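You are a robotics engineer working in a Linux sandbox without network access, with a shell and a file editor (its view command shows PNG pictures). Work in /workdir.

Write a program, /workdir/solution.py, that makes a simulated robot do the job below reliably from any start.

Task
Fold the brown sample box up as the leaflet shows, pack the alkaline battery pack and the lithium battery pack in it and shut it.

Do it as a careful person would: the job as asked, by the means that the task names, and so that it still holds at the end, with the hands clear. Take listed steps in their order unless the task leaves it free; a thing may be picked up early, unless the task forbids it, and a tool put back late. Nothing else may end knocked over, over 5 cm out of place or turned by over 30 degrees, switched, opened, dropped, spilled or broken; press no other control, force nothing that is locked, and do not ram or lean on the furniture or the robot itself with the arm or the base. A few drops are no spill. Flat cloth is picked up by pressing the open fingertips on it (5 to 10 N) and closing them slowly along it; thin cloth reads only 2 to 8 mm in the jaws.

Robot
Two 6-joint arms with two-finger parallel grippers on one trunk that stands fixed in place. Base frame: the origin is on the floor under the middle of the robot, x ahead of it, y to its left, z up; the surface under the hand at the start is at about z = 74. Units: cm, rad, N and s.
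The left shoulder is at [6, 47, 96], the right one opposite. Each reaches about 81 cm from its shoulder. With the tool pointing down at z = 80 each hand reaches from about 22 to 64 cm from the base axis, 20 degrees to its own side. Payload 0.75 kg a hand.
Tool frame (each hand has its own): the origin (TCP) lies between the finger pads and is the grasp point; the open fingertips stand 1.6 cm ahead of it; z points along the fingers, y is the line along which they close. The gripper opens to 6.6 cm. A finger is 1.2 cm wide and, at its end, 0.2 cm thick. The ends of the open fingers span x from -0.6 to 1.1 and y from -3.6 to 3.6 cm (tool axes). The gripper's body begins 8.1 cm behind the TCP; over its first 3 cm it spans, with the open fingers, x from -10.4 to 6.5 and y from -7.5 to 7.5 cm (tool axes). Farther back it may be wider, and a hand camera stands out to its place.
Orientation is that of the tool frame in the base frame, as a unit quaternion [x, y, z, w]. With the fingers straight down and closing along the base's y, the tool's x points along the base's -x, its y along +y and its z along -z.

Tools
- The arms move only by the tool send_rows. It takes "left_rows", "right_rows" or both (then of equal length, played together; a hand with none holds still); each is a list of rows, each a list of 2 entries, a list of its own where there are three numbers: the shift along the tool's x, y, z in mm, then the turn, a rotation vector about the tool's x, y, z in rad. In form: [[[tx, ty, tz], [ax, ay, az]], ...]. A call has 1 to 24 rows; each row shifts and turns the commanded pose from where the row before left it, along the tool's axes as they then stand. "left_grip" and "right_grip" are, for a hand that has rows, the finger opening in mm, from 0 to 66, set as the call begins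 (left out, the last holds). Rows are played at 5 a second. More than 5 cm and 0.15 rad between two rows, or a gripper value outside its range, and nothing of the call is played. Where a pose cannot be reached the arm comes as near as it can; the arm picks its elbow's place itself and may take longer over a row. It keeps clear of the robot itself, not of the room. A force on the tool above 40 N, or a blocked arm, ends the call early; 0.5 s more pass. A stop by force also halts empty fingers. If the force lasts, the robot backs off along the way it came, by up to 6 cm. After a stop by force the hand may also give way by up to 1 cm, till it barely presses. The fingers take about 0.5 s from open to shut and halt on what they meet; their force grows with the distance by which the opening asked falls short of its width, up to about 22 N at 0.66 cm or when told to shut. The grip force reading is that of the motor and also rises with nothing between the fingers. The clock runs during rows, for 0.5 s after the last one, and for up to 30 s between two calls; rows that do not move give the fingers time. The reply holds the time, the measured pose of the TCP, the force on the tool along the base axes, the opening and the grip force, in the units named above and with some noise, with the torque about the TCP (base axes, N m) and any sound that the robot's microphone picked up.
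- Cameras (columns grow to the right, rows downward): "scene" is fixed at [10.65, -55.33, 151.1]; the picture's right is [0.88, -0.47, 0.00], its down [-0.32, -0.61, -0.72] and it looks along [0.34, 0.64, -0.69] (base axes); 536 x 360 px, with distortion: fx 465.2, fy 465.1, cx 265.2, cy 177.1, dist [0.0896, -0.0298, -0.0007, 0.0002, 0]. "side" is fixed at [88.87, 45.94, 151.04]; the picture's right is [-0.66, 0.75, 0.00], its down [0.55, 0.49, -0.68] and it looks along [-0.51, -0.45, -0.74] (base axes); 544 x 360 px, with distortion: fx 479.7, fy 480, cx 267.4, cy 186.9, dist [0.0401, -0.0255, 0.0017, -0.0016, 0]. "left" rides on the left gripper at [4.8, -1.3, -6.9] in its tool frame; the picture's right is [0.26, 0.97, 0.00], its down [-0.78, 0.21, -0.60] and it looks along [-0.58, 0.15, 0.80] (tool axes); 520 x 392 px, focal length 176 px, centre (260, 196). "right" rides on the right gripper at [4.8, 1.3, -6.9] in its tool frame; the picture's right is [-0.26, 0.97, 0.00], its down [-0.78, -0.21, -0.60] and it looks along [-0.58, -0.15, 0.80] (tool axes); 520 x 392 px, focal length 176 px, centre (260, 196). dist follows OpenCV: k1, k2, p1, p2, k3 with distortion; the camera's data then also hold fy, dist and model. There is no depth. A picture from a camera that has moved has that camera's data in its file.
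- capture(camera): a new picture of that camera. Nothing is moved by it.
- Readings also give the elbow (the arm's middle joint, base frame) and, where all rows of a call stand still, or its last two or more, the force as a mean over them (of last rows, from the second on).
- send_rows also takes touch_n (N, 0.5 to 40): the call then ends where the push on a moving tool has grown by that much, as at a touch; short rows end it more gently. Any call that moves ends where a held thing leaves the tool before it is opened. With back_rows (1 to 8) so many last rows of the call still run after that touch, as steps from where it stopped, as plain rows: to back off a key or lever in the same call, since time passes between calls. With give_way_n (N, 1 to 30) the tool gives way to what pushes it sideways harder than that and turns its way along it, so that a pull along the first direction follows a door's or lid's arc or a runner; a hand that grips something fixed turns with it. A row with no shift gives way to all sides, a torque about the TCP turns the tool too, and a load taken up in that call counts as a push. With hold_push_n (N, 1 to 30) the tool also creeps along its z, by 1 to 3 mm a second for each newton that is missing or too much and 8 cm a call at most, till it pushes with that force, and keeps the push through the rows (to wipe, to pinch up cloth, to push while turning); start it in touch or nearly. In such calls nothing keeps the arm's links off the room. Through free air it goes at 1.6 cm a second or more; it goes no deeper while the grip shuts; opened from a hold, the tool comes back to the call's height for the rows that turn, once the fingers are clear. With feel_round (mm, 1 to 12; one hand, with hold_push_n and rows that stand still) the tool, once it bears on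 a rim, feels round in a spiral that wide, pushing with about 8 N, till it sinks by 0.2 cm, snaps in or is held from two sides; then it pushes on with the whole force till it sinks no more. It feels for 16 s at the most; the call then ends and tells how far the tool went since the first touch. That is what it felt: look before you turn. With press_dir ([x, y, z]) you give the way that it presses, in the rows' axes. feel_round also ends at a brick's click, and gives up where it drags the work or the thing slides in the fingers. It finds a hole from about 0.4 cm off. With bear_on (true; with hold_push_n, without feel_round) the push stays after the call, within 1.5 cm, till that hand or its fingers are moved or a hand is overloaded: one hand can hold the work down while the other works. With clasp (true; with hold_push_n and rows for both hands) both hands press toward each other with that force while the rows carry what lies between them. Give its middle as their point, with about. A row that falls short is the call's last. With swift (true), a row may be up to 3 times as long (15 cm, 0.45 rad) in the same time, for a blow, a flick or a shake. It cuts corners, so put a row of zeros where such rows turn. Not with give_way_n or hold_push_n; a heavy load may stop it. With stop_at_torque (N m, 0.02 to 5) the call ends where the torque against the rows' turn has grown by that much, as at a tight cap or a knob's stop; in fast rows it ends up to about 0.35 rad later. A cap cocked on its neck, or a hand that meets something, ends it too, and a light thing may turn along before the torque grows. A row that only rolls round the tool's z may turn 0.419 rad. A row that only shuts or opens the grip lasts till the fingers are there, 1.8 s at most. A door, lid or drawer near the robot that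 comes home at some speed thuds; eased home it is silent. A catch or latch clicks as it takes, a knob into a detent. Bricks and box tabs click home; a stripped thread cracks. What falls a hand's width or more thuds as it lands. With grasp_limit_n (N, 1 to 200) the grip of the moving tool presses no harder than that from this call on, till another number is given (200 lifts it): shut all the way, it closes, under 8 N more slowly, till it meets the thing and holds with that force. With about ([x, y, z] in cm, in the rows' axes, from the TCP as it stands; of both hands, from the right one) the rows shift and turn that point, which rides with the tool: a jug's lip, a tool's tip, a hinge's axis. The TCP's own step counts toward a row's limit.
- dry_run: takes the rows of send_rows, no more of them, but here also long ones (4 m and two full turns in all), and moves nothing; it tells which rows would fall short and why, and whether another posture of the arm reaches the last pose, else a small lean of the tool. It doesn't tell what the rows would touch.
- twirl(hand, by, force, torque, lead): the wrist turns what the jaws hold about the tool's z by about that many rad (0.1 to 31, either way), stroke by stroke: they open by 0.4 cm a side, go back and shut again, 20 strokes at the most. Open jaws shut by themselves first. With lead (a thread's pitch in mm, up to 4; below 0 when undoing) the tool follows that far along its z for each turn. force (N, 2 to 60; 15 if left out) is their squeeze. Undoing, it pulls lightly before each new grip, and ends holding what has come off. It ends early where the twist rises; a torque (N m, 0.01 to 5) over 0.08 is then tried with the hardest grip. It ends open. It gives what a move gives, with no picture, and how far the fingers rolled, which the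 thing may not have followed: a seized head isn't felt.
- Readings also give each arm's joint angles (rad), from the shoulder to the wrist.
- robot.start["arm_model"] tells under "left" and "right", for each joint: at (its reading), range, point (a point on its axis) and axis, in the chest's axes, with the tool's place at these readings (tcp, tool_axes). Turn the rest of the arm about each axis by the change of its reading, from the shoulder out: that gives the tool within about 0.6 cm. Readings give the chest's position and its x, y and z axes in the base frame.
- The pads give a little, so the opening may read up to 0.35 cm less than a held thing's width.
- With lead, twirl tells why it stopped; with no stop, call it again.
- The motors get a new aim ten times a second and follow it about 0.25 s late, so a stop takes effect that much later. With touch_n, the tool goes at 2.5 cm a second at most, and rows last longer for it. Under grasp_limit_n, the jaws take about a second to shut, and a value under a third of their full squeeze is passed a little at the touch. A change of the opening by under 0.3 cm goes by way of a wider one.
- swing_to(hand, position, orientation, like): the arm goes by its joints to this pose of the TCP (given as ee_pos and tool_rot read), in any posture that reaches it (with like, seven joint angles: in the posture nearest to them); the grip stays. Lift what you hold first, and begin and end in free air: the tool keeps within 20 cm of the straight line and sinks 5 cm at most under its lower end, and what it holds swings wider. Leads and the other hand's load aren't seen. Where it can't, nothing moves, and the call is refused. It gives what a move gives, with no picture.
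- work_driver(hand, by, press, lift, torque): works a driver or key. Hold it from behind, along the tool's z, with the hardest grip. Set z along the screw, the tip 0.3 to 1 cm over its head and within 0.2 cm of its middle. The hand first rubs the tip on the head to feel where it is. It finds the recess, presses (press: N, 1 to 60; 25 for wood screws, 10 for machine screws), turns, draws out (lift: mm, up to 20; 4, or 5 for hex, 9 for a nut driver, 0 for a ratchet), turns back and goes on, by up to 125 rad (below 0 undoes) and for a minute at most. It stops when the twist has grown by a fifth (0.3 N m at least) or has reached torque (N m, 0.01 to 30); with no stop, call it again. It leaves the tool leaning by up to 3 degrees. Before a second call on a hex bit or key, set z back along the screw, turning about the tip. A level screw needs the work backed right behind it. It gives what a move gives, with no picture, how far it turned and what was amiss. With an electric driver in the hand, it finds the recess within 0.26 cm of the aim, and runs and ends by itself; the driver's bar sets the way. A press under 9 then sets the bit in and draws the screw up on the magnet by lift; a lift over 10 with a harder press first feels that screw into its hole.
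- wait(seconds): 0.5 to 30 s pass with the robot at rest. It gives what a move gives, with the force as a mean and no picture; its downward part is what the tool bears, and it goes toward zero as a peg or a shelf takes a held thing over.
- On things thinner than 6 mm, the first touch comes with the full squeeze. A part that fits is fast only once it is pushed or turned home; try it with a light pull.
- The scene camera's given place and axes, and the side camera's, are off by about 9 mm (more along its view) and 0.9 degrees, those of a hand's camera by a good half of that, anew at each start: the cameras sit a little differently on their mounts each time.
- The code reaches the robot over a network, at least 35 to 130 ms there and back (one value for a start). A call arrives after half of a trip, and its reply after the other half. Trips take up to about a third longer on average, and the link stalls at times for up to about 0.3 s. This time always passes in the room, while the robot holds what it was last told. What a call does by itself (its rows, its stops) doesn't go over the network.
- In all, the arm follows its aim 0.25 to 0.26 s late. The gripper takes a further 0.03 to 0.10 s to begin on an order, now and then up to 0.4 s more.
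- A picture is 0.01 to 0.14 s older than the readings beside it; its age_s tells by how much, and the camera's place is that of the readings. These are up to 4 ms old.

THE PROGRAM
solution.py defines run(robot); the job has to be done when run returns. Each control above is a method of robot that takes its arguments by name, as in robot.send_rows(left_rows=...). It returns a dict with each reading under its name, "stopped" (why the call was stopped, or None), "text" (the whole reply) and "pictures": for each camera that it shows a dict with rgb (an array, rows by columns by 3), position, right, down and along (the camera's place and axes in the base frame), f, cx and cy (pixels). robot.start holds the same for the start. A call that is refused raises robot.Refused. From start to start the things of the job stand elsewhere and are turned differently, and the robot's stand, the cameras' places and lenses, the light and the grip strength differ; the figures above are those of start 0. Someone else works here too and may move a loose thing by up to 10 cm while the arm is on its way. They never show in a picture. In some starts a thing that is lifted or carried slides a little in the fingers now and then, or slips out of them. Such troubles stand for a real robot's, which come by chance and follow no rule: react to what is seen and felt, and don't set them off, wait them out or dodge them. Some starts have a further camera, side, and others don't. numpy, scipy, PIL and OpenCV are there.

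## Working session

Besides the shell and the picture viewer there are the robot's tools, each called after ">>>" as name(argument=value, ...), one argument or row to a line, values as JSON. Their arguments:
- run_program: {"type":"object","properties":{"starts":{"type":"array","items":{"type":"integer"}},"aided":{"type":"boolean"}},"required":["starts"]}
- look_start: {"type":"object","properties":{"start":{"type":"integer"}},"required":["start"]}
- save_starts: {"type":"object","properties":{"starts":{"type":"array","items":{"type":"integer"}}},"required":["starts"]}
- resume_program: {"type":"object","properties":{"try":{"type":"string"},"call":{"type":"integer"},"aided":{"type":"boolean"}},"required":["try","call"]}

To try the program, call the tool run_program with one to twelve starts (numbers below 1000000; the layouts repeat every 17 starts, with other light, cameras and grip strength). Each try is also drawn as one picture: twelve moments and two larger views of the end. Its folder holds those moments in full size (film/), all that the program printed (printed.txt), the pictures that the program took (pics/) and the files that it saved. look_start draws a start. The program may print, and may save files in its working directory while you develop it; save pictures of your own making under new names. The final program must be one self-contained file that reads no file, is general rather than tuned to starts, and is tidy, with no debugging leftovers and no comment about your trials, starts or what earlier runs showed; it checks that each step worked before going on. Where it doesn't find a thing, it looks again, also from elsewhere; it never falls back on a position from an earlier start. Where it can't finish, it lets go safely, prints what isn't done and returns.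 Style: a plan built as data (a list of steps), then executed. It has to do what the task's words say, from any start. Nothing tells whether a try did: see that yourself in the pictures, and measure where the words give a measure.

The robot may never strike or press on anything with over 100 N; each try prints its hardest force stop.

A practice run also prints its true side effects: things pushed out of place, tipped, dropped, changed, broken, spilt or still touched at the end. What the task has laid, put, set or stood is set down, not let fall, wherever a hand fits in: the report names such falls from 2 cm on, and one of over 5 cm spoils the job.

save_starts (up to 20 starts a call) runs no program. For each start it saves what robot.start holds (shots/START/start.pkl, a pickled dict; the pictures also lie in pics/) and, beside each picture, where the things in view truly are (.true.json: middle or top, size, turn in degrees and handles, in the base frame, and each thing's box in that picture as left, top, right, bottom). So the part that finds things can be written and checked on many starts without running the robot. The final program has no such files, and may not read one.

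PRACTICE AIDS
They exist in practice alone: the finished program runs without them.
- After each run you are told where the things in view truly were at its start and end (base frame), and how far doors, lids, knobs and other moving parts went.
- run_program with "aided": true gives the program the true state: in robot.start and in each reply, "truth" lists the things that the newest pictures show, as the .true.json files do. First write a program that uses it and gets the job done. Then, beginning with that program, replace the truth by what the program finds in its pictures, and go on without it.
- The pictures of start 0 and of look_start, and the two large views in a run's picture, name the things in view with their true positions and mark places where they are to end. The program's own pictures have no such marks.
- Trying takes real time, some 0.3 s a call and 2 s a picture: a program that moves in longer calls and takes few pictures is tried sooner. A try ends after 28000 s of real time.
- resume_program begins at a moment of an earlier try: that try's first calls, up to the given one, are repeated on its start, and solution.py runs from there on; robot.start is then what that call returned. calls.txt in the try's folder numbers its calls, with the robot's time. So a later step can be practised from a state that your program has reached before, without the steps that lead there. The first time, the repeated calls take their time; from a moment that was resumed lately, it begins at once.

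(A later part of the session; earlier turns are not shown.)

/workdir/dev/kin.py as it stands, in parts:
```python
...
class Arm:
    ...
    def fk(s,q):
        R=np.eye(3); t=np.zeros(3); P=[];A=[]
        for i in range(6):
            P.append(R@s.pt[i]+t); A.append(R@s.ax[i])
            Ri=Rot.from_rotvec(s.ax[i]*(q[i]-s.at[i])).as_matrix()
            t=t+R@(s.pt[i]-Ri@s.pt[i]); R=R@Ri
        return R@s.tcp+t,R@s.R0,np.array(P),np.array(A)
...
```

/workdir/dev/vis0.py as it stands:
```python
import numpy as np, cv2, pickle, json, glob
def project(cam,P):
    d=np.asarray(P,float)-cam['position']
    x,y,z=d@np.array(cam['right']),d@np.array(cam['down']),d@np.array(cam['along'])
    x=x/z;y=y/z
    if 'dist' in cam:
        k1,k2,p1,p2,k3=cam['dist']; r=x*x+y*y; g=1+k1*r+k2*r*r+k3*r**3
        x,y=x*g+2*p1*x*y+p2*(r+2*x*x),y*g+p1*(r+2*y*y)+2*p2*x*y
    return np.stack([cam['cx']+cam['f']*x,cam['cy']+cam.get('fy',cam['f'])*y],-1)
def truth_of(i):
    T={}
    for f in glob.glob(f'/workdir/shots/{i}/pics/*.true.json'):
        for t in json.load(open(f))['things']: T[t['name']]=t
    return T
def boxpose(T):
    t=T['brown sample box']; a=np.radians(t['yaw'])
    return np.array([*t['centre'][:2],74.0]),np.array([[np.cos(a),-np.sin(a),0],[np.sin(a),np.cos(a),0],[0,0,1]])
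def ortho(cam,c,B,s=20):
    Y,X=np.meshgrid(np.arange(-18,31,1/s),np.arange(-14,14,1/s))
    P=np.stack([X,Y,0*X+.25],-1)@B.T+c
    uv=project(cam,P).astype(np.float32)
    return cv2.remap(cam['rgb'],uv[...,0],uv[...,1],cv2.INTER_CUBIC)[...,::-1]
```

View /workdir/v/a.png

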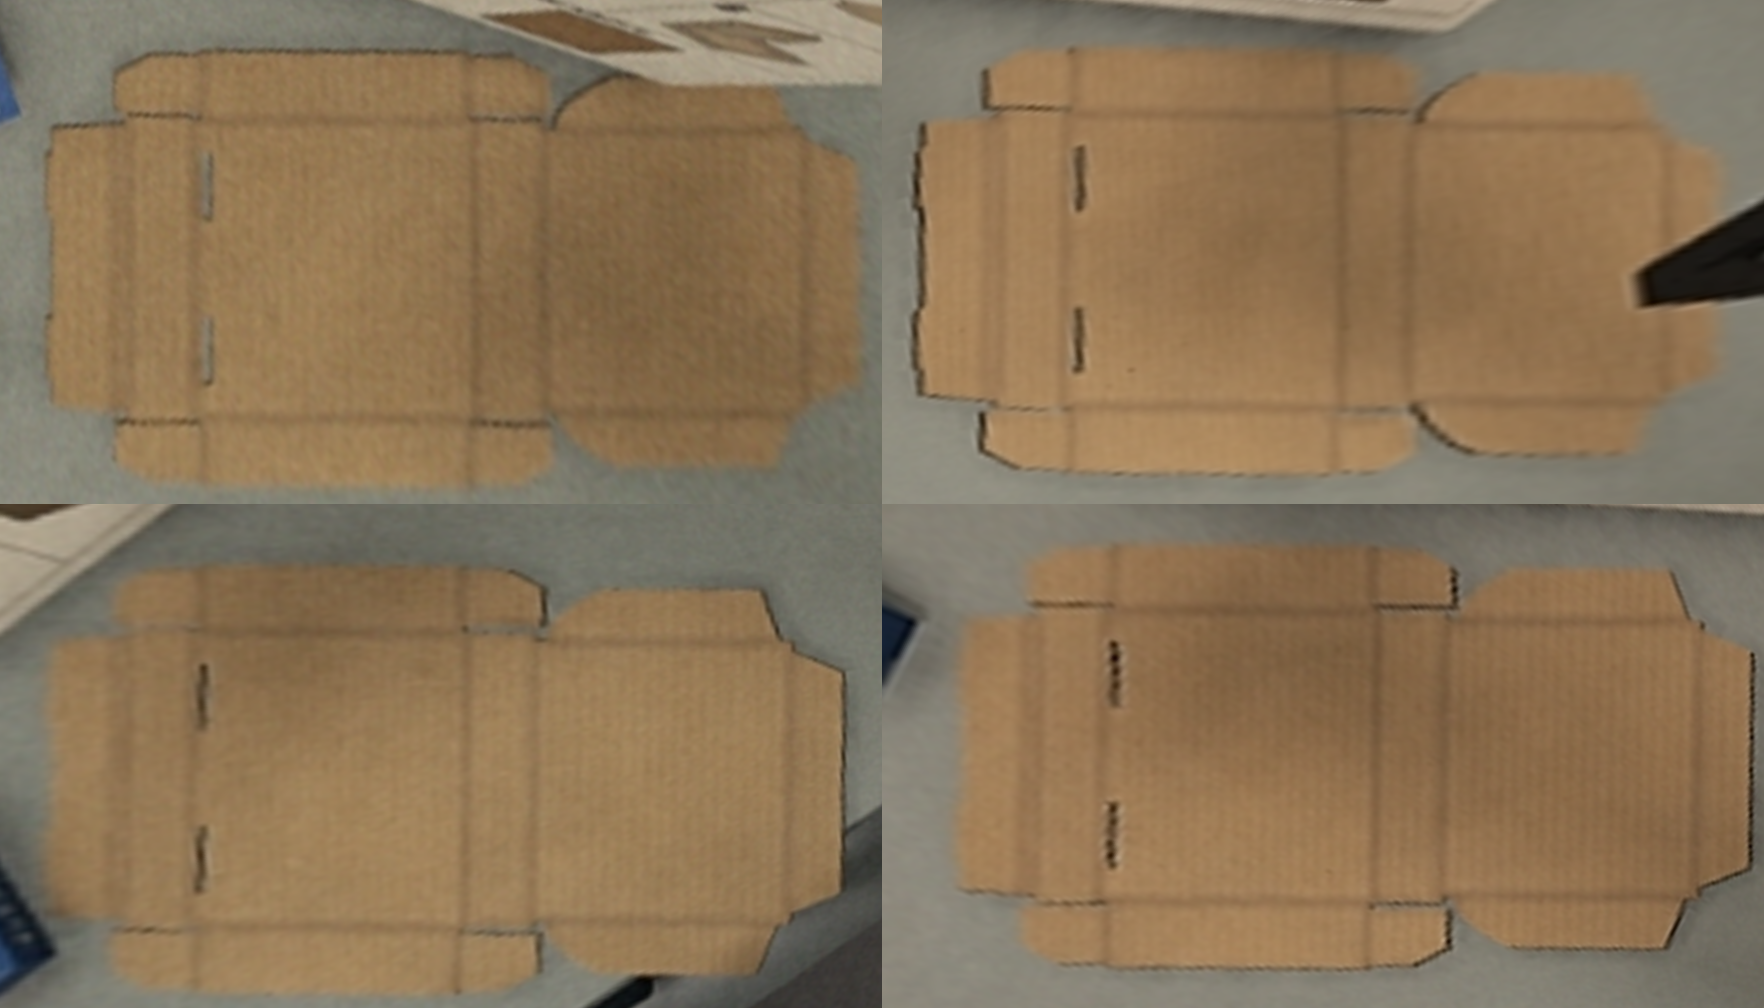

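```bash
cd /workdir/dev; cat > flatfit.py <<'E'
import numpy as np, cv2, pickle, sys
from scipy.spatial.transform import Rotation as Rot
from scipy.ndimage import map_coordinates, gaussian_filter
from vis0 import *
np.set_printoptions(precision=2,suppress=True,linewidth=200)
HALF=np.array([(0,-15.45),(2.85,-15.45),(2.85,-15.7),(6.25,-15.7),(6.25,-15.45),(7.8,-15.45),(7.8,-11.75),(10.8,-11.75),(11.75,-9.8),(11.75,-7.4),(11.9,-7.4),(11.9,7.4),(11.75,7.4),(11.75,9.8),(10.8,11.75),(8.3,11.75),(7.9,11.8),(9.2,12.7),(10.2,13.9),(10.7,15),(10.7,24.2),(7.8,25.3),(7.4,25.6),(6.1,28.5),(0,28.5)])
OUT=np.vstack([HALF,(HALF*[-1,1])[::-1][1:]])
CRE=[((-8,7.65),(8,7.65)),((-8,11.35),(8,11.35)),((-7,25.6),(7,25.6)),((-2.4,-7.65),(2.4,-7.65))]+[((s*8.15,-7),(s*8.15,7)) for s in(1,-1)]+[((s*7.8,12.5),(s*7.8,25)) for s in(1,-1)]+[((s*8.6,t*7.35),(s*11.5,t*7.35)) for s in(1,-1) for t in (1,-1)]
def samples():
    P=[];N=[];K=[]
    for kind,segs in ((0,zip(OUT[:-1],OUT[1:])),(1,CRE)):
        for a,b in segs:
            a=np.array(a,float);b=np.array(b,float);L=np.linalg.norm(b-a)
            if L<.9: continue
            n=int(L/.4); t=(b-a)/L
            for u in (np.arange(n)+.5)/n: P.append([*(a+(b-a)*u),.25]);N.append([t[0],t[1],0]);K.append(kind)
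    return np.array(P),np.array(N),np.array(K)
P,T,K=samples()
def moved(cam,x):
    R=Rot.from_rotvec(x[3:]).as_matrix(); o=dict(cam); o['position']=cam['position']+x[:3]
    for k in('right','down','along'): o[k]=R@cam[k]
    return o
def fit(cam,c,B):
    rgb=cam['rgb'].astype(float); lum=gaussian_filter(rgb.mean(2),.7)
    F=gaussian_filter(rgb[...,0]-rgb[...,2],.6); ch=F/(lum+10)
    dark=cv2.dilate(cv2.morphologyEx(((lum<62)&(ch<.25)).astype(np.uint8),cv2.MORPH_OPEN,np.ones((5,5))),np.ones((7,7)))
    W=P@B.T+c; TW=T@B.T; NW=np.cross(TW,[0,0,1]); x=np.zeros(6)
    for rng in (30,24,18,12,8,5,4,3,3):
        k=moved(cam,x); uv=project(k,W); t=project(k,W+.05*TW)-uv; t/=np.linalg.norm(t,axis=1)[:,None]; n=t[:,::-1]*[1,-1]
        n*=np.sign(((project(k,W+.05*NW)-uv)*n).sum(1))[:,None]
        s=np.arange(-rng,rng+.01,.25); Q=uv[:,None]+n[:,None]*s[None,:,None]
        g=lambda im,d:map_coordinates(im,[Q[...,1]+d*n[:,1:],Q[...,0]+d*n[:,:1]],order=1,mode='nearest')
        wpx=np.clip(.3*k['f']/((W-k['position'])@k['along']),1.5,6)[:,None]
        r=np.where(K[:,None]==0,(g(F,-1)-g(F,1))/3*(g(ch,-2.5)>.38),np.minimum(g(lum,-wpx),g(lum,wpx))-g(lum,0))
        j=r.argmax(1); i=np.arange(len(j)); hit=Q[i,j]
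        ok=(r[i,j]>np.where(K==0,4,3))&(j>0)&(j<len(s)-1)&((W-k['position'])@k['along']>2)&(hit.min(1)>3)&(hit[:,0]<516)&(hit[:,1]<388)&((K==0)|(rng<9))
        hi=np.clip(hit.round().astype(int),0,[519,391]); ok&=dark[hi[:,1],hi[:,0]]==0
        for it in range(4):
            f=lambda x:((project(moved(cam,x),W[ok])-hit[ok])*n[ok]).sum(1)
            e=f(x); J=np.stack([(f(x+1e-4*d)-e)/1e-4 for d in np.eye(6)],1); w=1/(1+(e/(rng/5))**2)
            pr=np.diag(1/np.array([1.5]*3+[.08]*3)**2)*max(1,rng**2/9)
            x=x-np.linalg.solve(J.T@(J*w[:,None])+pr,J.T@(w*e)+pr@x)
    return moved(cam,x),x,ok,e
def load(run):
    L=pickle.load(open(f'/workdir/runs/{run}/log.pkl','rb'))['log']
    for n,kw,r in L:
        for p in r['pictures'].values(): p['rgb']=cv2.imdecode(p['rgb'],1)
    return L
if __name__=='__main__':
    res=[];acc=0;wt=0
    for run in ['004_start6','004_start14','004_start2']:
        L=load(run); c,B=boxpose({t['name']:t for t in L[0][2]['truth']})
        for i,(n,kw,r) in enumerate(L):
            if n!='capture': continue
            h=kw['camera']; cam=r['pictures'][h]
            k,x,ok,e=fit(cam,c,B)
            print(run,i,h,'dp',x[:3],'rot',np.degrees(x[3:]),ok.sum(),np.median(np.abs(e)).round(2) if len(e) else '')
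            res.append((run,i,h,k,x,ok.sum(),np.median(np.abs(e)),c,B,{a:b for a,b in r.items() if a!='pictures'}))
    pickle.dump(res,open('ff.pkl','wb'))
E
python3 flatfit.py
```

```text
004_start6 1 left dp [-0.17 -1.22  0.64] rot [ 0.67 -1.79 -2.02] 126 0.24
004_start6 2 right dp [-1.74  1.44  0.01] rot [-0.74 -5.6  -0.82] 511 0.25
004_start6 5 right dp [-0.67 -0.2   0.28] rot [-3.48 -2.46  0.74] 402 0.25
004_start6 7 right dp [-0.9  -0.09  0.12] rot [-2.2  -3.26  0.55] 212 0.25
004_start6 9 right dp [-0.53 -0.11  0.28] rot [-2.43 -3.27  1.55] 303 0.25
004_start6 21 right dp [-0.57 -0.15  0.28] rot [-2.53 -3.31  1.26] 311 0.25
004_start6 23 right dp [-0.97  0.13  0.25] rot [-2.21 -2.94  1.49] 281 0.26
004_start6 25 right dp [-0.84 -0.27  0.35] rot [-3.41 -2.05  2.12] 473 0.25
004_start6 27 right dp [-0.58 -0.13  0.58] rot [-3.59 -2.22  1.51] 406 0.25
004_start6 39 right dp [-0.56 -0.13  0.62] rot [-3.69 -2.26  1.52] 417 0.25
004_start6 41 right dp [-0.88  0.07  0.33] rot [-1.24 -3.53  1.29] 165 0.45
004_start6 43 right dp [-1.   -0.03  0.04] rot [-1.87 -3.64  0.22] 147 0.32
004_start6 46 right dp [-0.84 -0.03  0.18] rot [-2.31 -3.3   0.37] 213 0.26
004_start6 48 right dp [-0.89 -0.04  0.15] rot [-2.27 -3.4   0.29] 212 0.26
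004_start6 51 left dp [-0.69  0.3   0.29] rot [-0.55 -2.58 -0.79] 480 0.24
004_start6 53 left dp [-0.91  0.12  0.32] rot [-0.94 -2.7  -0.71] 370 0.26
004_start6 55 left dp [-0.64 -0.19  0.13] rot [-0.14 -2.91 -1.16] 367 0.24
004_start6 67 left dp [-0.72 -0.21  0.18] rot [-0.18 -2.82 -1.11] 375 0.25
004_start6 69 left dp [-0.6   0.16  0.24] rot [-0.84 -2.19 -0.96] 434 0.25
004_start6 71 left dp [-0.66 -0.17  0.27] rot [-1.02 -1.98 -1.69] 419 0.27
004_start6 73 left dp [-0.65  0.22  0.33] rot [-0.79 -2.35 -1.13] 334 0.25
004_start6 85 left dp [-0.65  0.16  0.3 ] rot [-0.88 -2.33 -1.17] 319 0.25
004_start6 88 left dp [-0.75  0.22  0.26] rot [-1.4  -2.5  -0.95] 351 0.25
004_start6 90 left dp [-0.78  0.08  0.33] rot [-1.04 -2.52 -0.91] 352 0.26
004_start14 1 left dp [-0.13 -0.52  0.36] rot [-0.14  0.76 -3.23] 286 0.26
004_start14 2 right dp [-0.79 -0.31 -0.03] rot [ 2.9  -0.16  0.25] 452 0.24
004_start14 5 right dp [ 0.51 -0.28  0.56] rot [ 0.95 -0.8  -1.  ] 360 0.25
004_start14 7 right dp [ 0.45 -0.17  0.48] rot [ 1.1  -0.68 -1.28] 201 0.25
004_start14 9 right dp [0.47 0.03 0.43] rot [ 0.77 -0.85 -1.33] 285 0.26
004_start14 21 right dp [0.45 0.04 0.39] rot [ 0.79 -0.81 -1.3 ] 296 0.26
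004_start14 23 right dp [ 0.63 -0.43  0.27] rot [ 1.44 -0.5  -0.81] 215 0.27
004_start14 25 right dp [ 0.13 -0.41  0.31] rot [ 0.41 -1.49 -1.57] 387 0.25
004_start14 27 right dp [ 0.27 -0.35  0.42] rot [ 0.85 -1.02 -1.09] 339 0.25
004_start14 39 right dp [ 0.26 -0.32  0.41] rot [ 0.91 -1.08 -1.07] 348 0.26
004_start14 41 right dp [0.35 0.1  0.25] rot [ 1.24 -0.71 -1.49] 154 0.26
004_start14 43 right dp [ 0.43 -0.39  0.46] rot [ 1.4  -0.71 -1.41] 138 0.25
004_start14 46 right dp [ 0.41 -0.07  0.57] rot [ 1.02 -0.63 -1.3 ] 193 0.26
004_start14 48 right dp [ 0.26 -0.12  0.54] rot [ 1.12 -0.9  -1.38] 193 0.26
004_start14 51 left dp [-0.03  0.25  0.01] rot [-1.14 -1.19 -2.56] 515 0.25
004_start14 53 left dp [-0.18  0.29 -0.  ] rot [-1.08 -1.11 -2.75] 420 0.26
004_start14 55 left dp [ 0.03 -0.03 -0.06] rot [-0.24 -0.71 -2.52] 430 0.25
004_start14 67 left dp [-0.03 -0.03 -0.05] rot [-0.17 -0.74 -2.52] 482 0.25
004_start14 69 left dp [ 0.18  0.03 -0.09] rot [-1.76 -0.63 -2.92] 391 0.25
004_start14 71 left dp [ 0.05  0.06 -0.09] rot [-0.93  0.02 -2.9 ] 424 0.26
004_start14 73 left dp [-0.07  0.27  0.07] rot [-0.82 -0.81 -2.91] 351 0.25
004_start14 85 left dp [-0.03  0.31  0.08] rot [-0.93 -0.7  -2.96] 350 0.25
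004_start14 88 left dp [-0.06  0.37 -0.01] rot [-1.4  -0.9  -2.94] 368 0.25
004_start14 90 left dp [-0.09  0.32  0.  ] rot [-1.21 -0.94 -2.9 ] 370 0.25
004_start2 1 left dp [-1.19 -1.14  0.96] rot [ 0.82 -0.64  5.42] 317 0.25
004_start2 2 right dp [-1.86  0.24 -0.73] rot [ 0.15 -2.15  0.14] 520 0.25
004_start2 5 right dp [ 0.26 -0.51 -0.14] rot [ 0.13 -1.11 -1.25] 393 0.26
004_start2 7 right dp [ 0.17 -0.72 -0.38] rot [ 0.62 -0.92 -1.24] 213 0.27
004_start2 9 right dp [ 0.26 -0.54 -0.36] rot [ 0.42 -1.03 -1.37] 307 0.25
004_start2 21 right dp [ 0.33 -0.61 -0.3 ] rot [ 0.47 -1.07 -1.22] 296 0.26
004_start2 23 right dp [ 0.13 -0.55 -0.37] rot [ 0.32 -1.08 -0.89] 269 0.26
004_start2 25 right dp [ 0.18 -0.62 -0.34] rot [-0.03 -1.34 -1.14] 425 0.25
004_start2 27 right dp [ 0.2  -0.59 -0.2 ] rot [ 0.28 -1.27 -1.16] 408 0.25
004_start2 39 right dp [ 0.34 -0.57 -0.24] rot [ 0.28 -1.15 -1.08] 411 0.25
004_start2 41 right dp [ 0.14 -0.84 -0.33] rot [ 0.63 -0.92 -1.1 ] 156 0.29
004_start2 43 right dp [ 0.23 -0.58 -0.46] rot [ 0.59 -0.82 -0.91] 139 0.45
004_start2 46 right dp [ 0.17 -0.5  -0.34] rot [ 0.47 -0.9  -1.26] 199 0.27
004_start2 48 right dp [ 0.2  -0.61 -0.37] rot [ 0.64 -0.84 -1.24] 204 0.26
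004_start2 51 left dp [-1.21  0.74  0.62] rot [0.55 1.9  4.66] 492 0.25
004_start2 53 left dp [-0.88  1.09  0.52] rot [0.3  2.35 4.52] 404 0.26
004_start2 55 left dp [-1.24  0.17  0.53] rot [-0.22  1.64  5.14] 332 0.25
004_start2 67 left dp [-1.38  0.27  0.36] rot [-0.24  1.05  4.92] 346 0.25
004_start2 69 left dp [-0.61  1.04  0.59] rot [0.94 1.95 4.87] 456 0.26
004_start2 71 left dp [-0.82  0.58  0.74] rot [0.33 1.08 4.94] 387 0.27
004_start2 73 left dp [-0.71  0.97  0.46] rot [0.3  2.29 4.14] 366 0.25
004_start2 85 left dp [-0.72  0.96  0.5 ] rot [0.27 2.32 4.18] 361 0.27
004_start2 88 left dp [-0.97  1.12  0.49] rot [0.14 2.09 4.54] 394 0.25
004_start2 90 left dp [-0.88  1.1   0.52] rot [0.26 2.18 4.54] 410 0.25
```

```bash
cd /workdir/dev; cat > an2.py <<'E'
from flatfit import *
res=pickle.load(open('ff.pkl','rb')); s=38
Y,X=np.meshgrid(np.arange(-17,30,1/s),np.arange(-13,13,1/s)); acc=0;wt=1e-12
for run,i,h,k,x,n,e,c,B,r in res:
    if n<250: continue
    P=np.stack([X,Y,0*X+.25],-1)@B.T+c
    uv=project(k,P).astype(np.float32); d=P-k['position']; z=d@k['along']
    im=cv2.remap(k['rgb'],uv[...,0],uv[...,1],cv2.INTER_CUBIC).astype(float)
    lum=k['rgb'].mean(2); ch=(k['rgb'][...,0].astype(float)-k['rgb'][...,2])/(lum+10)
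    good=1-cv2.dilate(cv2.morphologyEx(((lum<70)&(ch<.25)).astype(np.uint8),cv2.MORPH_OPEN,np.ones((7,7))),np.ones((9,9))); good[230:]=0
    g=cv2.remap(good.astype(np.float32),uv[...,0],uv[...,1],cv2.INTER_LINEAR)*(z>1)
    w=g*(np.abs(d[...,2])/np.maximum(z,1)**3)**2
    acc=acc+im*w[...,None]; wt=wt+w
im=(acc/wt[...,None]).clip(0,255).astype(np.uint8)[...,::-1].copy()
cv2.imwrite('../v/ortho.png',im)
f=lambda p:(int((p[1]+17)*s),int((p[0]+13)*s))
for p in OUT: cv2.circle(im,f(p),2,(255,0,0),-1)
for a,b in CRE: cv2.circle(im,f(a),2,(0,0,255),-1);cv2.circle(im,f(b),2,(0,0,255),-1)
cv2.imwrite('../v/a.png',im)
E
python3 an2.py
```

```text
(no output)
```

View /workdir/v/a.png

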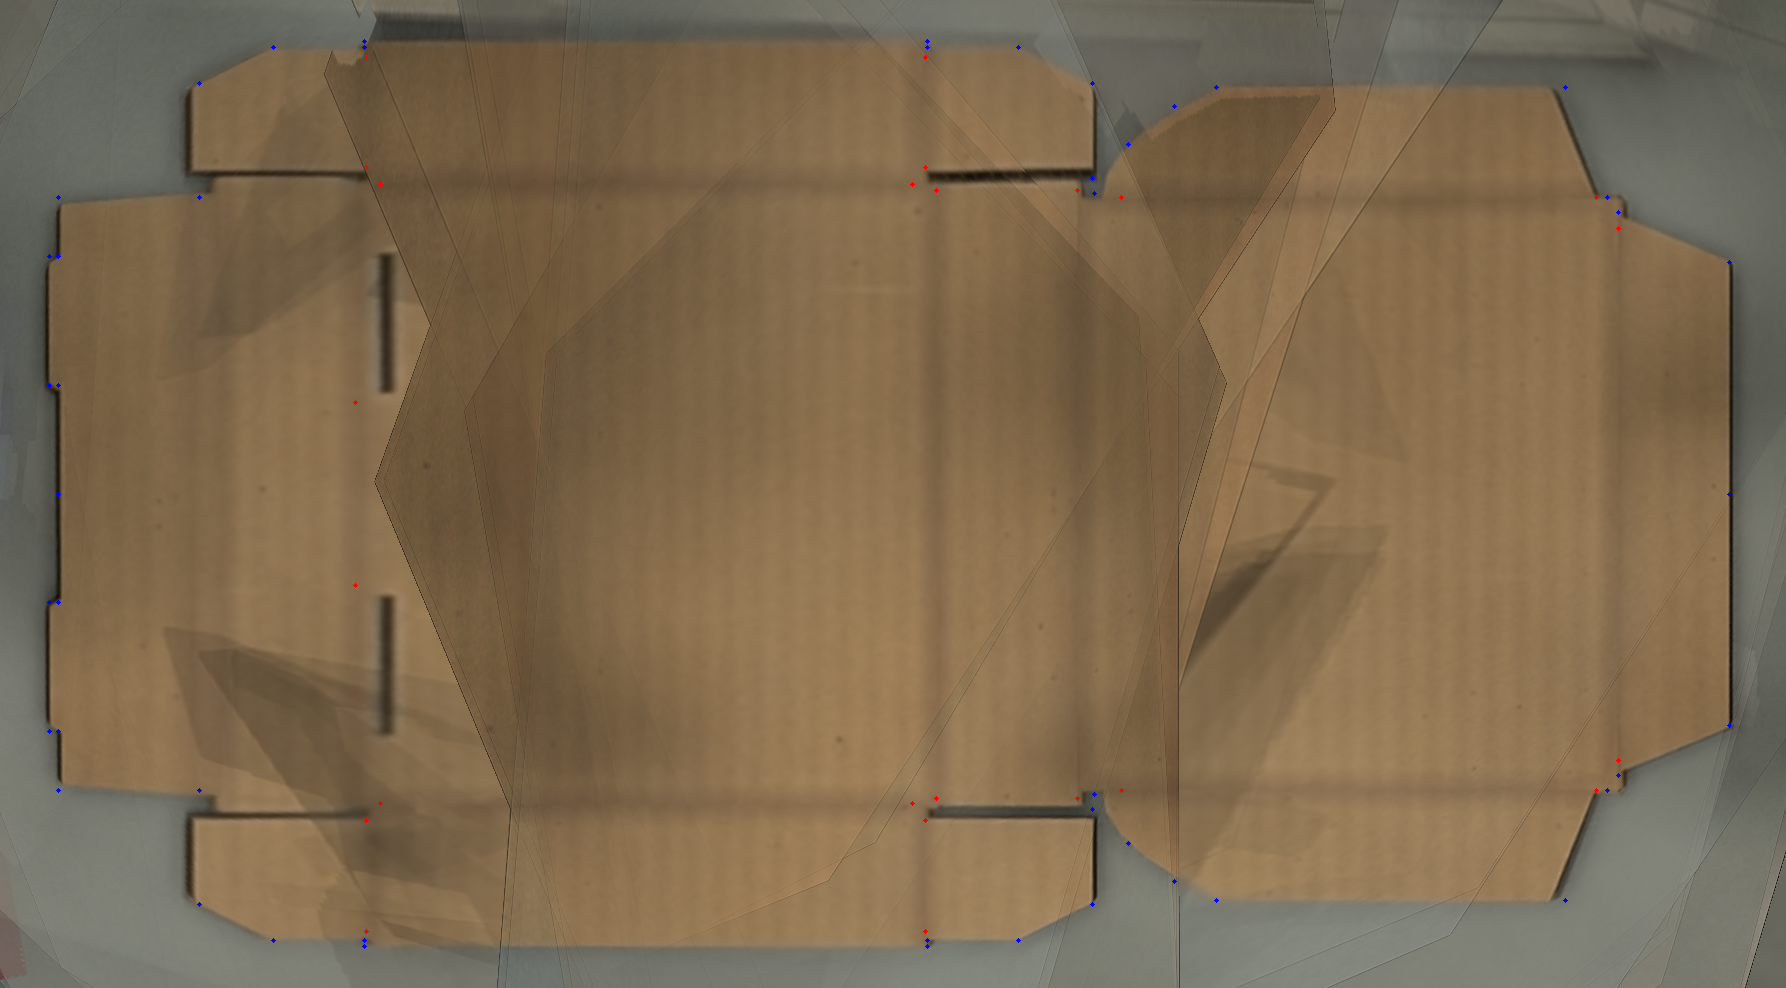

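```bash
cd /workdir/dev; cat > an3.py <<'E'
from flatfit import *
def toolcam(r,h):
    p=np.array(r[h+'_ee_pos']);R=Rot.from_quat(r[h+'_tool_rot']).as_matrix();c=r['pictures'][h]
    o=dict(c); o['position']=R.T@(c['position']-p)
    for k in('right','down','along'): o[k]=R.T@c[k]
    return o
if __name__=='__main__':
  ims=[]
  for i,h in [(1,'right'),(7,'right'),(3,'right'),(1,'left'),(4,'left'),(8,'left')]:
    s=pickle.load(open(f'../shots/{i}/start.pkl','rb')); c=toolcam(s,h)
    print(np.round(c['position'],3),[np.round(c[k],4).tolist() for k in('right','down','along')],c['f'],c['cx'],c['cy'])
    x0,y0,S=150,135,4
    im=cv2.resize(c['rgb'][y0:y0+110,x0:x0+220,::-1],None,fx=S,fy=S,interpolation=cv2.INTER_CUBIC); im=(255*(im/255.)**.55).astype(np.uint8)
    for sg in(1,-1):
        for P in [(.6,3.3*sg,1.6),(-.6,3.3*sg,1.6),(.6,3.5*sg,1.6),(.6,3.3*sg,0),(-.6,3.3*sg,0)]:
            u=(project(c,P)-[x0,y0]+.5)*S-.5; cv2.circle(im,tuple(u.round().astype(int)),2,(0,0,255),-1)
    ims.append(im)
  cv2.imwrite('../v/a.png',np.hstack([np.vstack(ims[:3]),np.vstack(ims[3:])]))
E
python3 an3.py
```

```text
[ 4.77  1.13 -6.94] [[-0.2567, 0.9665, 0.0001], [-0.7758, -0.2059, -0.5965], [-0.5764, -0.1532, 0.8026]] 175.9 260.0 196.0
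[ 4.67  1.32 -6.92] [[-0.2565, 0.9665, -0.0002], [-0.7747, -0.2056, -0.5979], [-0.5779, -0.1532, 0.8015]] 175.9 260.0 196.0
[ 4.63  1.39 -6.93] [[-0.2552, 0.9668, 0.0018], [-0.7765, -0.2038, -0.5962], [-0.5761, -0.1535, 0.8028]] 175.9 260.0 196.0
[ 4.73 -1.34 -7.  ] [[0.2568, 0.9664, -0.0022], [-0.7757, 0.2048, -0.5968], [-0.5764, 0.1551, 0.8023]] 175.9 260.0 196.0
[ 4.72 -1.28 -7.  ] [[0.2573, 0.9664, -0.0002], [-0.7759, 0.2065, -0.596], [-0.5759, 0.1535, 0.803]] 175.9 260.0 196.0
[ 4.75 -1.23 -7.  ] [[0.2571, 0.9664, 0.0004], [-0.774, 0.2061, -0.5986], [-0.5785, 0.1536, 0.8011]] 175.9 260.0 196.0
```

View /workdir/v/a.png

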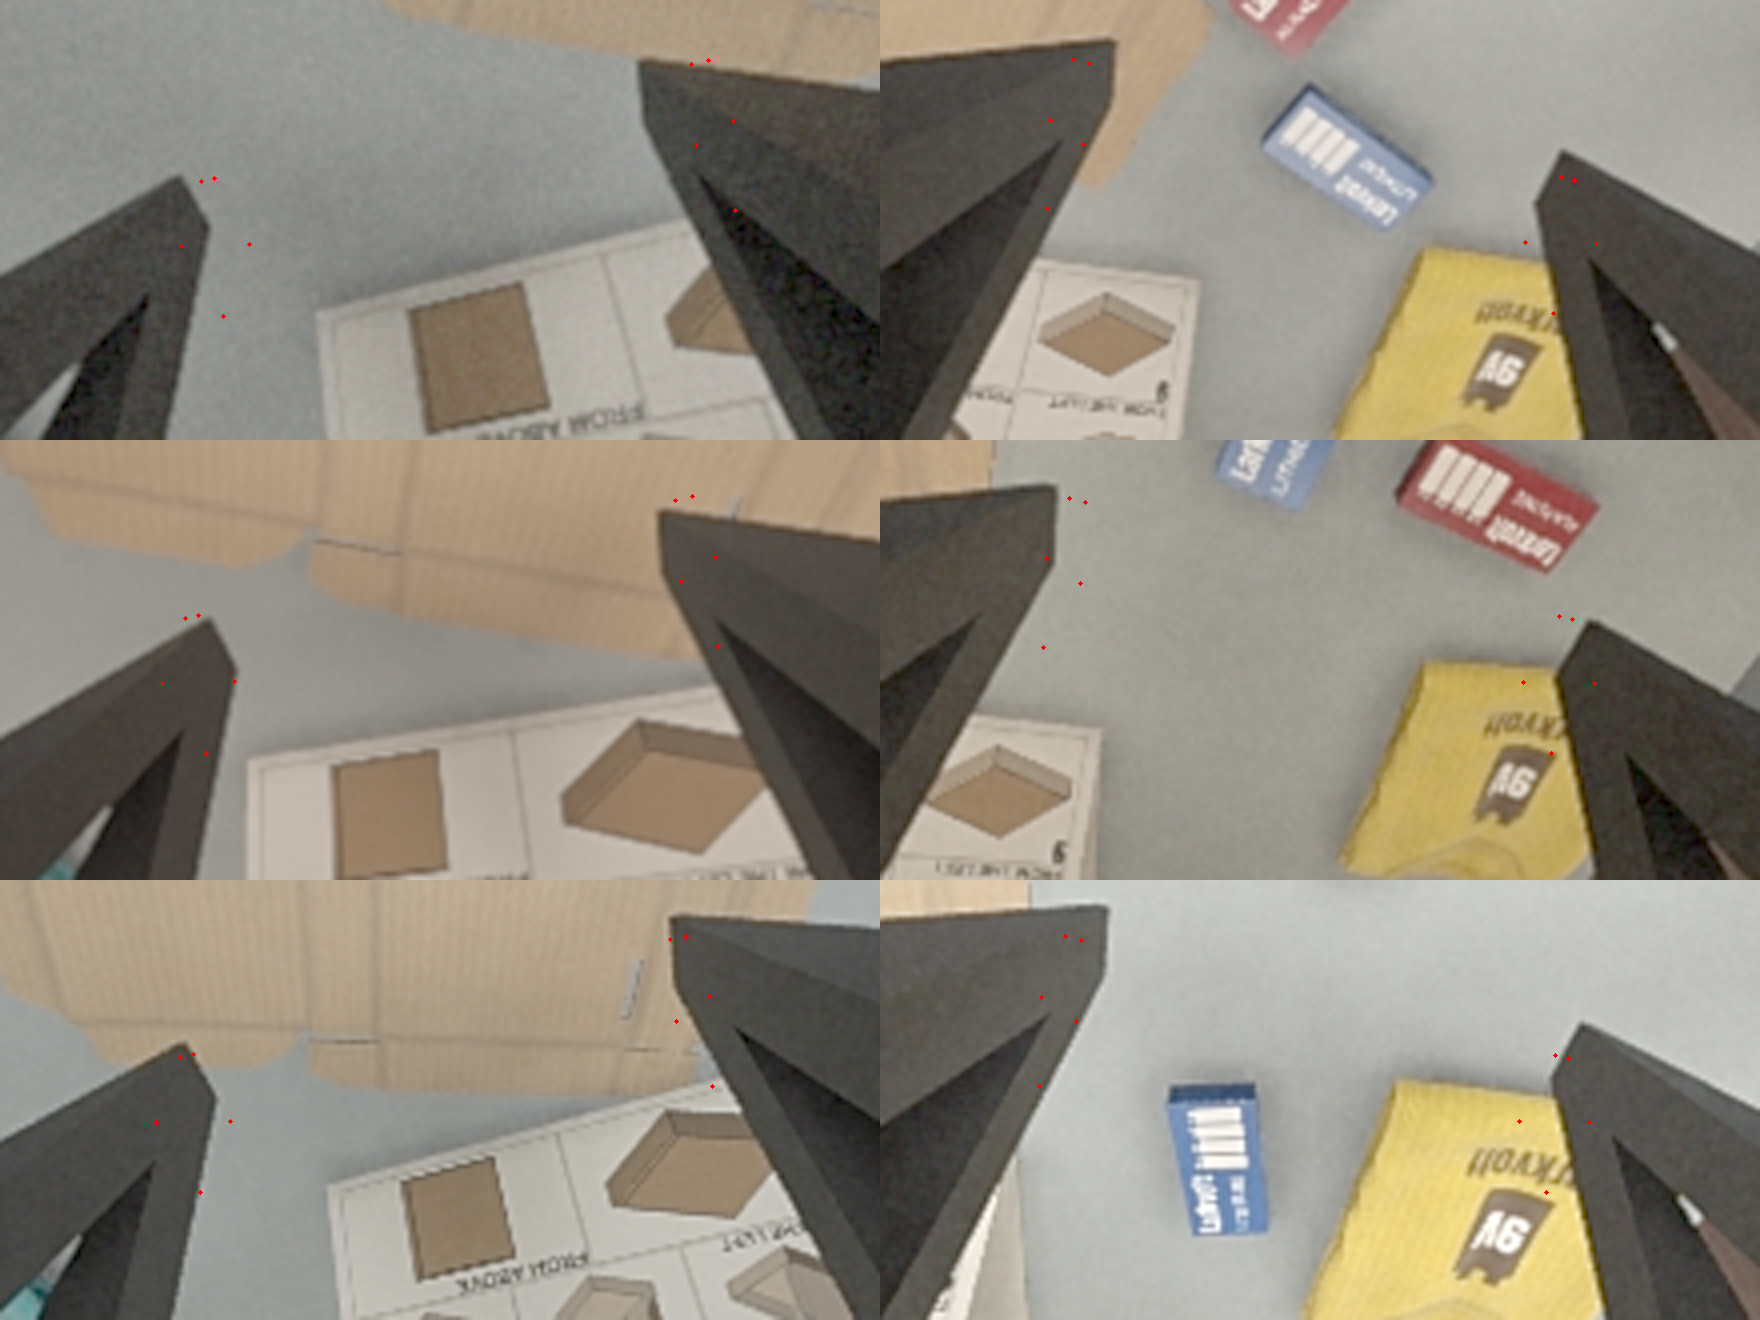

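```bash
cd /workdir/dev; cat > an4.py <<'E'
from an3 import *
from scipy.optimize import least_squares
def model(g,w):
    xa,xb,dl,ax,ay,bx,by=g; P=[];O=[]
    for s in(1,-1):
        A=np.array([xa,s*(w/2+dl),1.6]);B=np.array([xb,s*(w/2+dl),1.6]); dA=np.array([ax,s*ay,-1]);dB=np.array([bx,s*by,-1])
        for a,b,n in((A+(B-A)*.2,A+(B-A)*.8,8),(A+dA*.3,A+dA*2.2,10),(B+dB*.3,B+dB*2.8,10)):
            for u in np.linspace(0,1,n): P.append(a+(b-a)*u);O.append([(b-a),(A+B)/2+(dA+dB)*.5])
    O=np.array(O); return np.array(P),O[:,0],O[:,1]
def normals(k,P,T,C):
    uv=project(k,P);t=project(k,P+.01*T)-uv;t/=np.linalg.norm(t,axis=1)[:,None];n=t[:,::-1]*[1,-1]
    return uv,n*np.sign(((uv-project(k,C))*n).sum(1))[:,None]
def samp(im,Q): return map_coordinates(im,[Q[...,1],Q[...,0]],order=1,mode='nearest')
data=[]
for i in range(17):
    s=pickle.load(open(f'../shots/{i}/start.pkl','rb'))
    for h in('left','right'):
        c=toolcam(s,h); sg=1 if h=='right' else -1
        c['position']=np.array([4.75,1.3*sg,-6.93]); 
        c['right']=np.array([-.2567*sg,.9665,0]);c['along']=np.array([-.5772,-.1534*sg,.8021]);c['down']=np.cross(c['along'],c['right'])
        data.append([c,np.log(gaussian_filter(c['rgb'].max(2).astype(float),.6)+25),np.zeros(6),s[h+'_gripper_width']])
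g=np.array([.6,-.6,0,.15,.4,-.1,0])
for d in data:
    c,L,x,w=d;P,T,C=model(g,w);uv,n=normals(c,P,T,C)
    G=np.stack(np.meshgrid(np.arange(-1,1,.07),np.arange(-1,1,.07),np.arange(-1,1.1,.25)),-1).reshape(-1,3)@np.array([c['right'],c['down'],c['along']])
    Q=project(c,P[None]-G[:,None]); sc=np.minimum(samp(L,Q+2.5*n)-samp(L,Q-2.5*n),.5).mean(1); x[:3]=G[sc.argmax()]
for rng in(8,6,4,3,2,2):
    M=[]
    for c,L,x,w in data:
        P,T,C=model(g,w);uv,n=normals(moved(c,x),P,T,C);s=np.arange(-rng,rng+.01,.1);Q=uv[:,None]+n[:,None]*s[None,:,None]
        E=np.exp(L); r=samp(E,Q+n[:,None])-samp(E,Q-n[:,None]);j=r.argmax(1);i=np.arange(len(j));M.append((Q[i,j],n,r[i,j]>12))
    def f(v):
        out=[]
        for (c,L,x,w),(hit,n,ok),xx in zip(data,M,v[7:].reshape(-1,6)):
            out+=[((project(moved(c,xx),model(v[:7],w)[0])-hit)*n).sum(1)*ok/.3,xx/np.array([.35]*3+[.006]*3)]
        return np.concatenate(out)
    S=np.zeros((len(data)*62,7+6*len(data)));S[:,:7]=1
    for i in range(len(data)):S[i*62:i*62+62,7+6*i:13+6*i]=1
    o=least_squares(f,np.r_[g,np.ravel([d[2] for d in data])],loss='soft_l1',jac_sparsity=S,max_nfev=15,x_scale='jac');g=o.x[:7]
    for d,xx in zip(data,o.x[7:].reshape(-1,6)):d[2]=xx.copy()
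    print(np.round(g,3).tolist(),np.median(np.abs(o.fun))*.3)
X=np.array([d[2] for d in data]);print(X[:,:3].mean(0),X[:,:3].std(0),np.degrees(X[:,3:]).std(0));print(np.abs(o.fun.reshape(-1,62)[:,:56]).mean(1)*.3)
print(X[0::2,:3].mean(0),X[1::2,:3].mean(0),np.abs(X[:,:3]).max(0))
E
python3 an4.py
```

```text
[0.908, -0.096, -0.112, 0.189, 0.454, -0.271, 0.059] 0.1466432348538916
[0.899, -0.11, -0.084, 0.193, 0.465, -0.326, 0.081] 0.1529214494777257
[0.896, -0.114, -0.077, 0.189, 0.478, -0.333, 0.084] 0.14509224768879106
[0.896, -0.113, -0.076, 0.189, 0.476, -0.332, 0.083] 0.13868523198471813
[0.895, -0.116, -0.075, 0.189, 0.478, -0.331, 0.084] 0.12828403775440328
[0.895, -0.115, -0.075, 0.189, 0.477, -0.332, 0.084] 0.11966176053173037
[0.02 0.01 0.11] [0.41 0.35 0.52] [0.32 0.31 0.29]
[0.25 0.16 0.15 0.2  0.15 0.19 0.18 0.15 0.23 0.16 0.2  0.16 0.21 0.18 0.19 0.16 0.19 0.19 0.15 0.14 0.2  0.16 0.1  0.16 0.18 0.18 0.17 0.18 0.17 0.16 0.19 0.24 0.22 0.17]
[-0.02  0.06  0.13] [ 0.05 -0.04  0.08] [0.89 1.08 1.55]
```

```bash
cd /workdir/dev; cat > an5.py <<'E'
from an3 import *
from kin import Arm
from scipy.optimize import least_squares
res=pickle.load(open('ff.pkl','rb'));K=[0,1,3,4,5,6]
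def gtau(a,q):
    p,R,P,A=a.fk(q); pts=[(P[1]+P[2])/2,(P[2]+P[4])/2,(P[4]+p)/2]; m=[.8,.7,.8]; own=[1,2,4]
    return np.array([sum(mm*np.cross(x-P[i],[0,0,-.0981])@A[i] for x,mm,o in zip(pts,m,own) if o>=i or (o==4)) for i in range(6)])
for mode in('off','flex','play'):
  print(mode)
  for run in ['004_start6','004_start14','004_start2']:
    L=load(run)
    arms={h:Arm(L[0][2]['arm_model'][h]) for h in('left','right')}
    D=[d for d in res if d[0]==run and d[5]>190]
    def sgn(i,h):
        qs=np.array([np.array(l[2][h+'_joint angles'])[K] for l in L[:i+1]]);s=np.zeros(6)
        for dq in np.diff(qs,axis=0): s=np.clip(s+dq/.004,-1,1)
        return s
    pre=[(d[2],np.array(d[9][d[2]+'_joint angles'])[K],toolcam({**d[9],'pictures':L[d[1]][2]['pictures']},d[2]),d[3],sgn(d[1],d[2]),d) for d in D]
    c=D[0][7]
    def f(v,show=False):
        out=[];Rb=Rot.from_rotvec([0,0,v[2]]).as_matrix()
        for h,q,tc,k,s,d in pre:
            u=v[3:27] if h=='left' else v[27:];a=arms[h]
            p0,R0,_,_=a.fk(q);pr=np.array(d[9][h+'_ee_pos']);Rr=Rot.from_quat(d[9][h+'_tool_rot']).as_matrix()
            p,R,_,_=a.fk(q+u[:6]+(mode!='off')*u[12:18]*gtau(a,q)+(mode=='play')*u[18:24]*s)
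            p=p+pr-p0;R=R@R0.T@Rr
            cp=p+R@(tc['position']+u[6:9]);cR=R@Rot.from_rotvec(u[9:12]).as_matrix()@np.array([tc['right'],tc['down'],tc['along']]).T
            op=c+Rb@(k['position']-c)+[v[0],v[1],0];oR=Rb@np.array([k['right'],k['down'],k['along']]).T
            out.append(np.r_[(cp-op)/.05,Rot.from_matrix(cR@oR.T).as_rotvec()/.003])
        if show:return np.array(out)*([.05]*3+[.003*57.3]*3)
        pr=np.r_[[.04]*6,[.4]*3,[.006]*3,[.004]*6,[.005]*6]
        return np.r_[np.ravel(out),v/np.r_[.04,.04,.006,pr,pr]]
    o=least_squares(f,np.zeros(51));v=o.x;e=f(v,True)
    print(run,'rms',e.std(0),'max',np.abs(e).max(0))
    for u in(v[3:27],v[27:]):print('    dq',np.degrees(u[:6]),'cam',u[6:9],np.degrees(u[9:12]),'flex',np.degrees(u[12:18]),'play',np.degrees(u[18:]))
E
python3 an5.py
```

```text
offTraceback (most recent call last):
  File "/workdir/dev/an5.py", line 18, in <module>
    pre=[(d[2],np.array(d[9][d[2]+'_joint angles'])[K],toolcam({**d[9],'pictures':L[d[1]][2]['pictures']},d[2]),d[3],sgn(d[1],d[2]),d) for d in D]
                        ~~~~^^^^^^^^^^^^^^^^^^^^^^
KeyError: 'right_joint angles'
```

```bash
cd /workdir/dev; python3 - <<'E'
from flatfit import *
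L=load('004_start6'); print(L[5][0],L[5][2].keys(), L[5][2]['text'], {k:v for k,v in L[5][2]['pictures']['right'].items() if k!='rgb'})
E
python3 - <<'E'
import re
s=open('/workdir/dev/flatfit.py').read()
s=s.replace("    for n,kw,r in L:\n        for p in","    last={}\n    for n,kw,r in L:\n        for k,v in last.items():\n            if k not in('pictures','stopped','text'): r.setdefault(k,v)\n        last=r\n        for p in")
open('/workdir/dev/flatfit.py','w').write(s)
E
python3 flatfit.py >/dev/null; python3 an5.py
```

```text
capture dict_keys(['stopped', 'text', 'taken', 'truth', 'pictures']) taken {'position': array([ 43.  , -24.86,  94.97]), 'right': array([-0.97,  0.21,  0.14]), 'down': array([0.2 , 0.29, 0.94]), 'along': array([ 0.16,  0.93, -0.32]), 'f': 175.9, 'cx': 260.0, 'cy': 196.0, 'age_s': 0.019}
off
004_start6 rms [0.1  0.1  0.1  0.13 0.18 0.12] max [0.17 0.21 0.31 0.37 0.4  0.22]
    dq [-0.21 -0.35  0.41 -0.05 -1.33 -1.49] cam [-0.2  -1.28 -0.14] [-0.74 -0.41  0.13] flex [-0.  0. -0.  0.  0. -0.] play [ 0.  0. -0. -0.  0. -0.]
    dq [ 2.6   0.05  0.29 -4.78 -2.55  2.36] cam [ 0.66 -0.07 -0.98] [ 0.06 -0.22  0.03] flex [0. 0. 0. 0. 0. 0.] play [0. 0. 0. 0. 0. 0.]
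004_start14 rms [0.11 0.09 0.14 0.17 0.16 0.16] max [0.24 0.18 0.48 0.35 0.36 0.34]
    dq [-0.53  0.32 -1.17  1.21  1.37 -3.23] cam [ 0.35 -0.64  0.13] [-0.41 -0.32  0.09] flex [-0. -0.  0.  0.  0. -0.] play [-0. -0.  0. -0.  0.  0.]
    dq [-0.04 -1.14  0.75  1.05 -1.59 -0.51] cam [ 0.26 -0.52  0.11] [-0.74  0.08  0.06] flex [0. 0. 0. 0. 0. 0.] play [0. 0. 0. 0. 0. 0.]
004_start2 rms [0.17 0.13 0.18 0.21 0.28 0.22] max [0.43 0.34 0.68 0.46 0.72 0.47]
    dq [ 0.02 -0.1  -0.98 -0.37  0.99  5.13] cam [ 1.07 -0.41 -0.49] [-0.53  0.18 -0.09] flex [ 0.  0.  0.  0.  0. -0.] play [ 0.  0.  0. -0. -0.  0.]
    dq [ 0.9  -0.57  0.97 -0.09 -1.99  1.45] cam [ 0.97 -0.47 -0.12] [ 0.59 -0.8  -0.01] flex [0. 0. 0. 0. 0. 0.] play [0. 0. 0. 0. 0. 0.]
flex
004_start6 rms [0.08 0.1  0.09 0.13 0.17 0.13] max [0.14 0.2  0.27 0.36 0.28 0.24]
    dq [-0.14  0.31 -0.11  0.02 -1.45 -1.64] cam [-0.24 -1.23 -0.26] [-0.7  -0.44  0.13] flex [-0.   -0.07  0.17  0.1   0.01  0.  ] play [ 0. -0.  0. -0.  0.  0.]
    dq [ 2.53 -1.96  1.22 -4.81 -2.32  2.58] cam [ 0.76 -0.01 -0.73] [ 0.05 -0.14  0.04] flex [-0.    0.24 -0.3   0.11  0.01 -0.  ] play [0. 0. 0. 0. 0. 0.]
004_start14 rms [0.11 0.08 0.13 0.16 0.16 0.16] max [0.24 0.16 0.46 0.35 0.37 0.34]
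    dq [-0.42  1.01 -1.68  1.17  1.27 -3.22] cam [ 0.36 -0.55 -0.02] [-0.36 -0.37  0.09] flex [-0.   -0.07  0.13  0.04 -0.1  -0.  ] play [-0.  0. -0. -0. -0.  0.]
    dq [-0.09 -1.05  0.56  1.06 -1.59 -0.48] cam [ 0.26 -0.49  0.13] [-0.75  0.09  0.06] flex [-0.   -0.02  0.06 -0.02 -0.09  0.  ] play [0. 0. 0. 0. 0. 0.]
004_start2 rms [0.17 0.13 0.18 0.21 0.3  0.23] max [0.43 0.34 0.67 0.48 0.73 0.47]
    dq [ 0.04  0.14 -1.07 -0.36  0.95  5.12] cam [ 1.05 -0.38 -0.53] [-0.52  0.14 -0.1 ] flex [ 0.   -0.02  0.02  0.09  0.16 -0.  ] play [ 0.  0.  0. -0.  0. -0.]
    dq [ 0.88 -0.56  0.88 -0.04 -1.99  1.48] cam [ 0.96 -0.46 -0.11] [ 0.6  -0.81 -0.01] flex [ 0.   -0.    0.03  0.27 -0.32 -0.  ] play [0. 0. 0. 0. 0. 0.]
play
004_start6 rms [0.08 0.09 0.08 0.15 0.18 0.13] max [0.14 0.19 0.26 0.33 0.3  0.26]
    dq [-0.16  0.13  0.04 -0.08 -1.26 -1.57] cam [-0.2  -1.26 -0.21] [-0.76 -0.43  0.12] flex [-0.   -0.04  0.06  0.11  0.01  0.  ] play [-0.02 -0.04 -0.04 -0.16 -0.05 -0.1 ]
    dq [ 2.54 -1.96  1.19 -4.81 -2.34  2.58] cam [ 0.75 -0.01 -0.74] [ 0.05 -0.14  0.04] flex [-0.    0.24 -0.28  0.12  0.05 -0.  ] play [ 0.01 -0.01 -0.01  0.05  0.05  0.02]
004_start14 rms [0.1  0.08 0.12 0.15 0.2  0.19] max [0.24 0.16 0.43 0.34 0.45 0.4 ]
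    dq [-0.4   1.07 -1.63  1.19  1.28 -3.25] cam [ 0.35 -0.55 -0.03] [-0.36 -0.38  0.09] flex [-0.   -0.07  0.1   0.06 -0.07 -0.  ] play [-0.01 -0.   -0.03 -0.   -0.03 -0.05]
    dq [-0.14 -0.82  0.56  1.04 -1.56 -0.4 ] cam [ 0.31 -0.44  0.22] [-0.76  0.14  0.06] flex [ 0.   -0.07  0.07 -0.01 -0.06  0.  ] play [-0.02 -0.01 -0.13 -0.05  0.16 -0.11]
004_start2 rms [0.17 0.12 0.17 0.2  0.32 0.22] max [0.42 0.34 0.65 0.51 0.72 0.54]
    dq [ 0.04 -0.03 -0.84 -0.31  0.98  5.19] cam [ 1.05 -0.38 -0.52] [-0.55  0.15 -0.1 ] flex [-0.    0.01 -0.07  0.17  0.14  0.  ] play [-0.01 -0.1  -0.13  0.02 -0.04 -0.2 ]
    dq [ 0.87 -0.48  0.9  -0.05 -2.    1.52] cam [ 0.98 -0.45 -0.08] [ 0.59 -0.8   0.  ] flex [ 0.   -0.02  0.03  0.28 -0.33 -0.  ] play [-0.01 -0.01 -0.07  0.04  0.1  -0.02]
```

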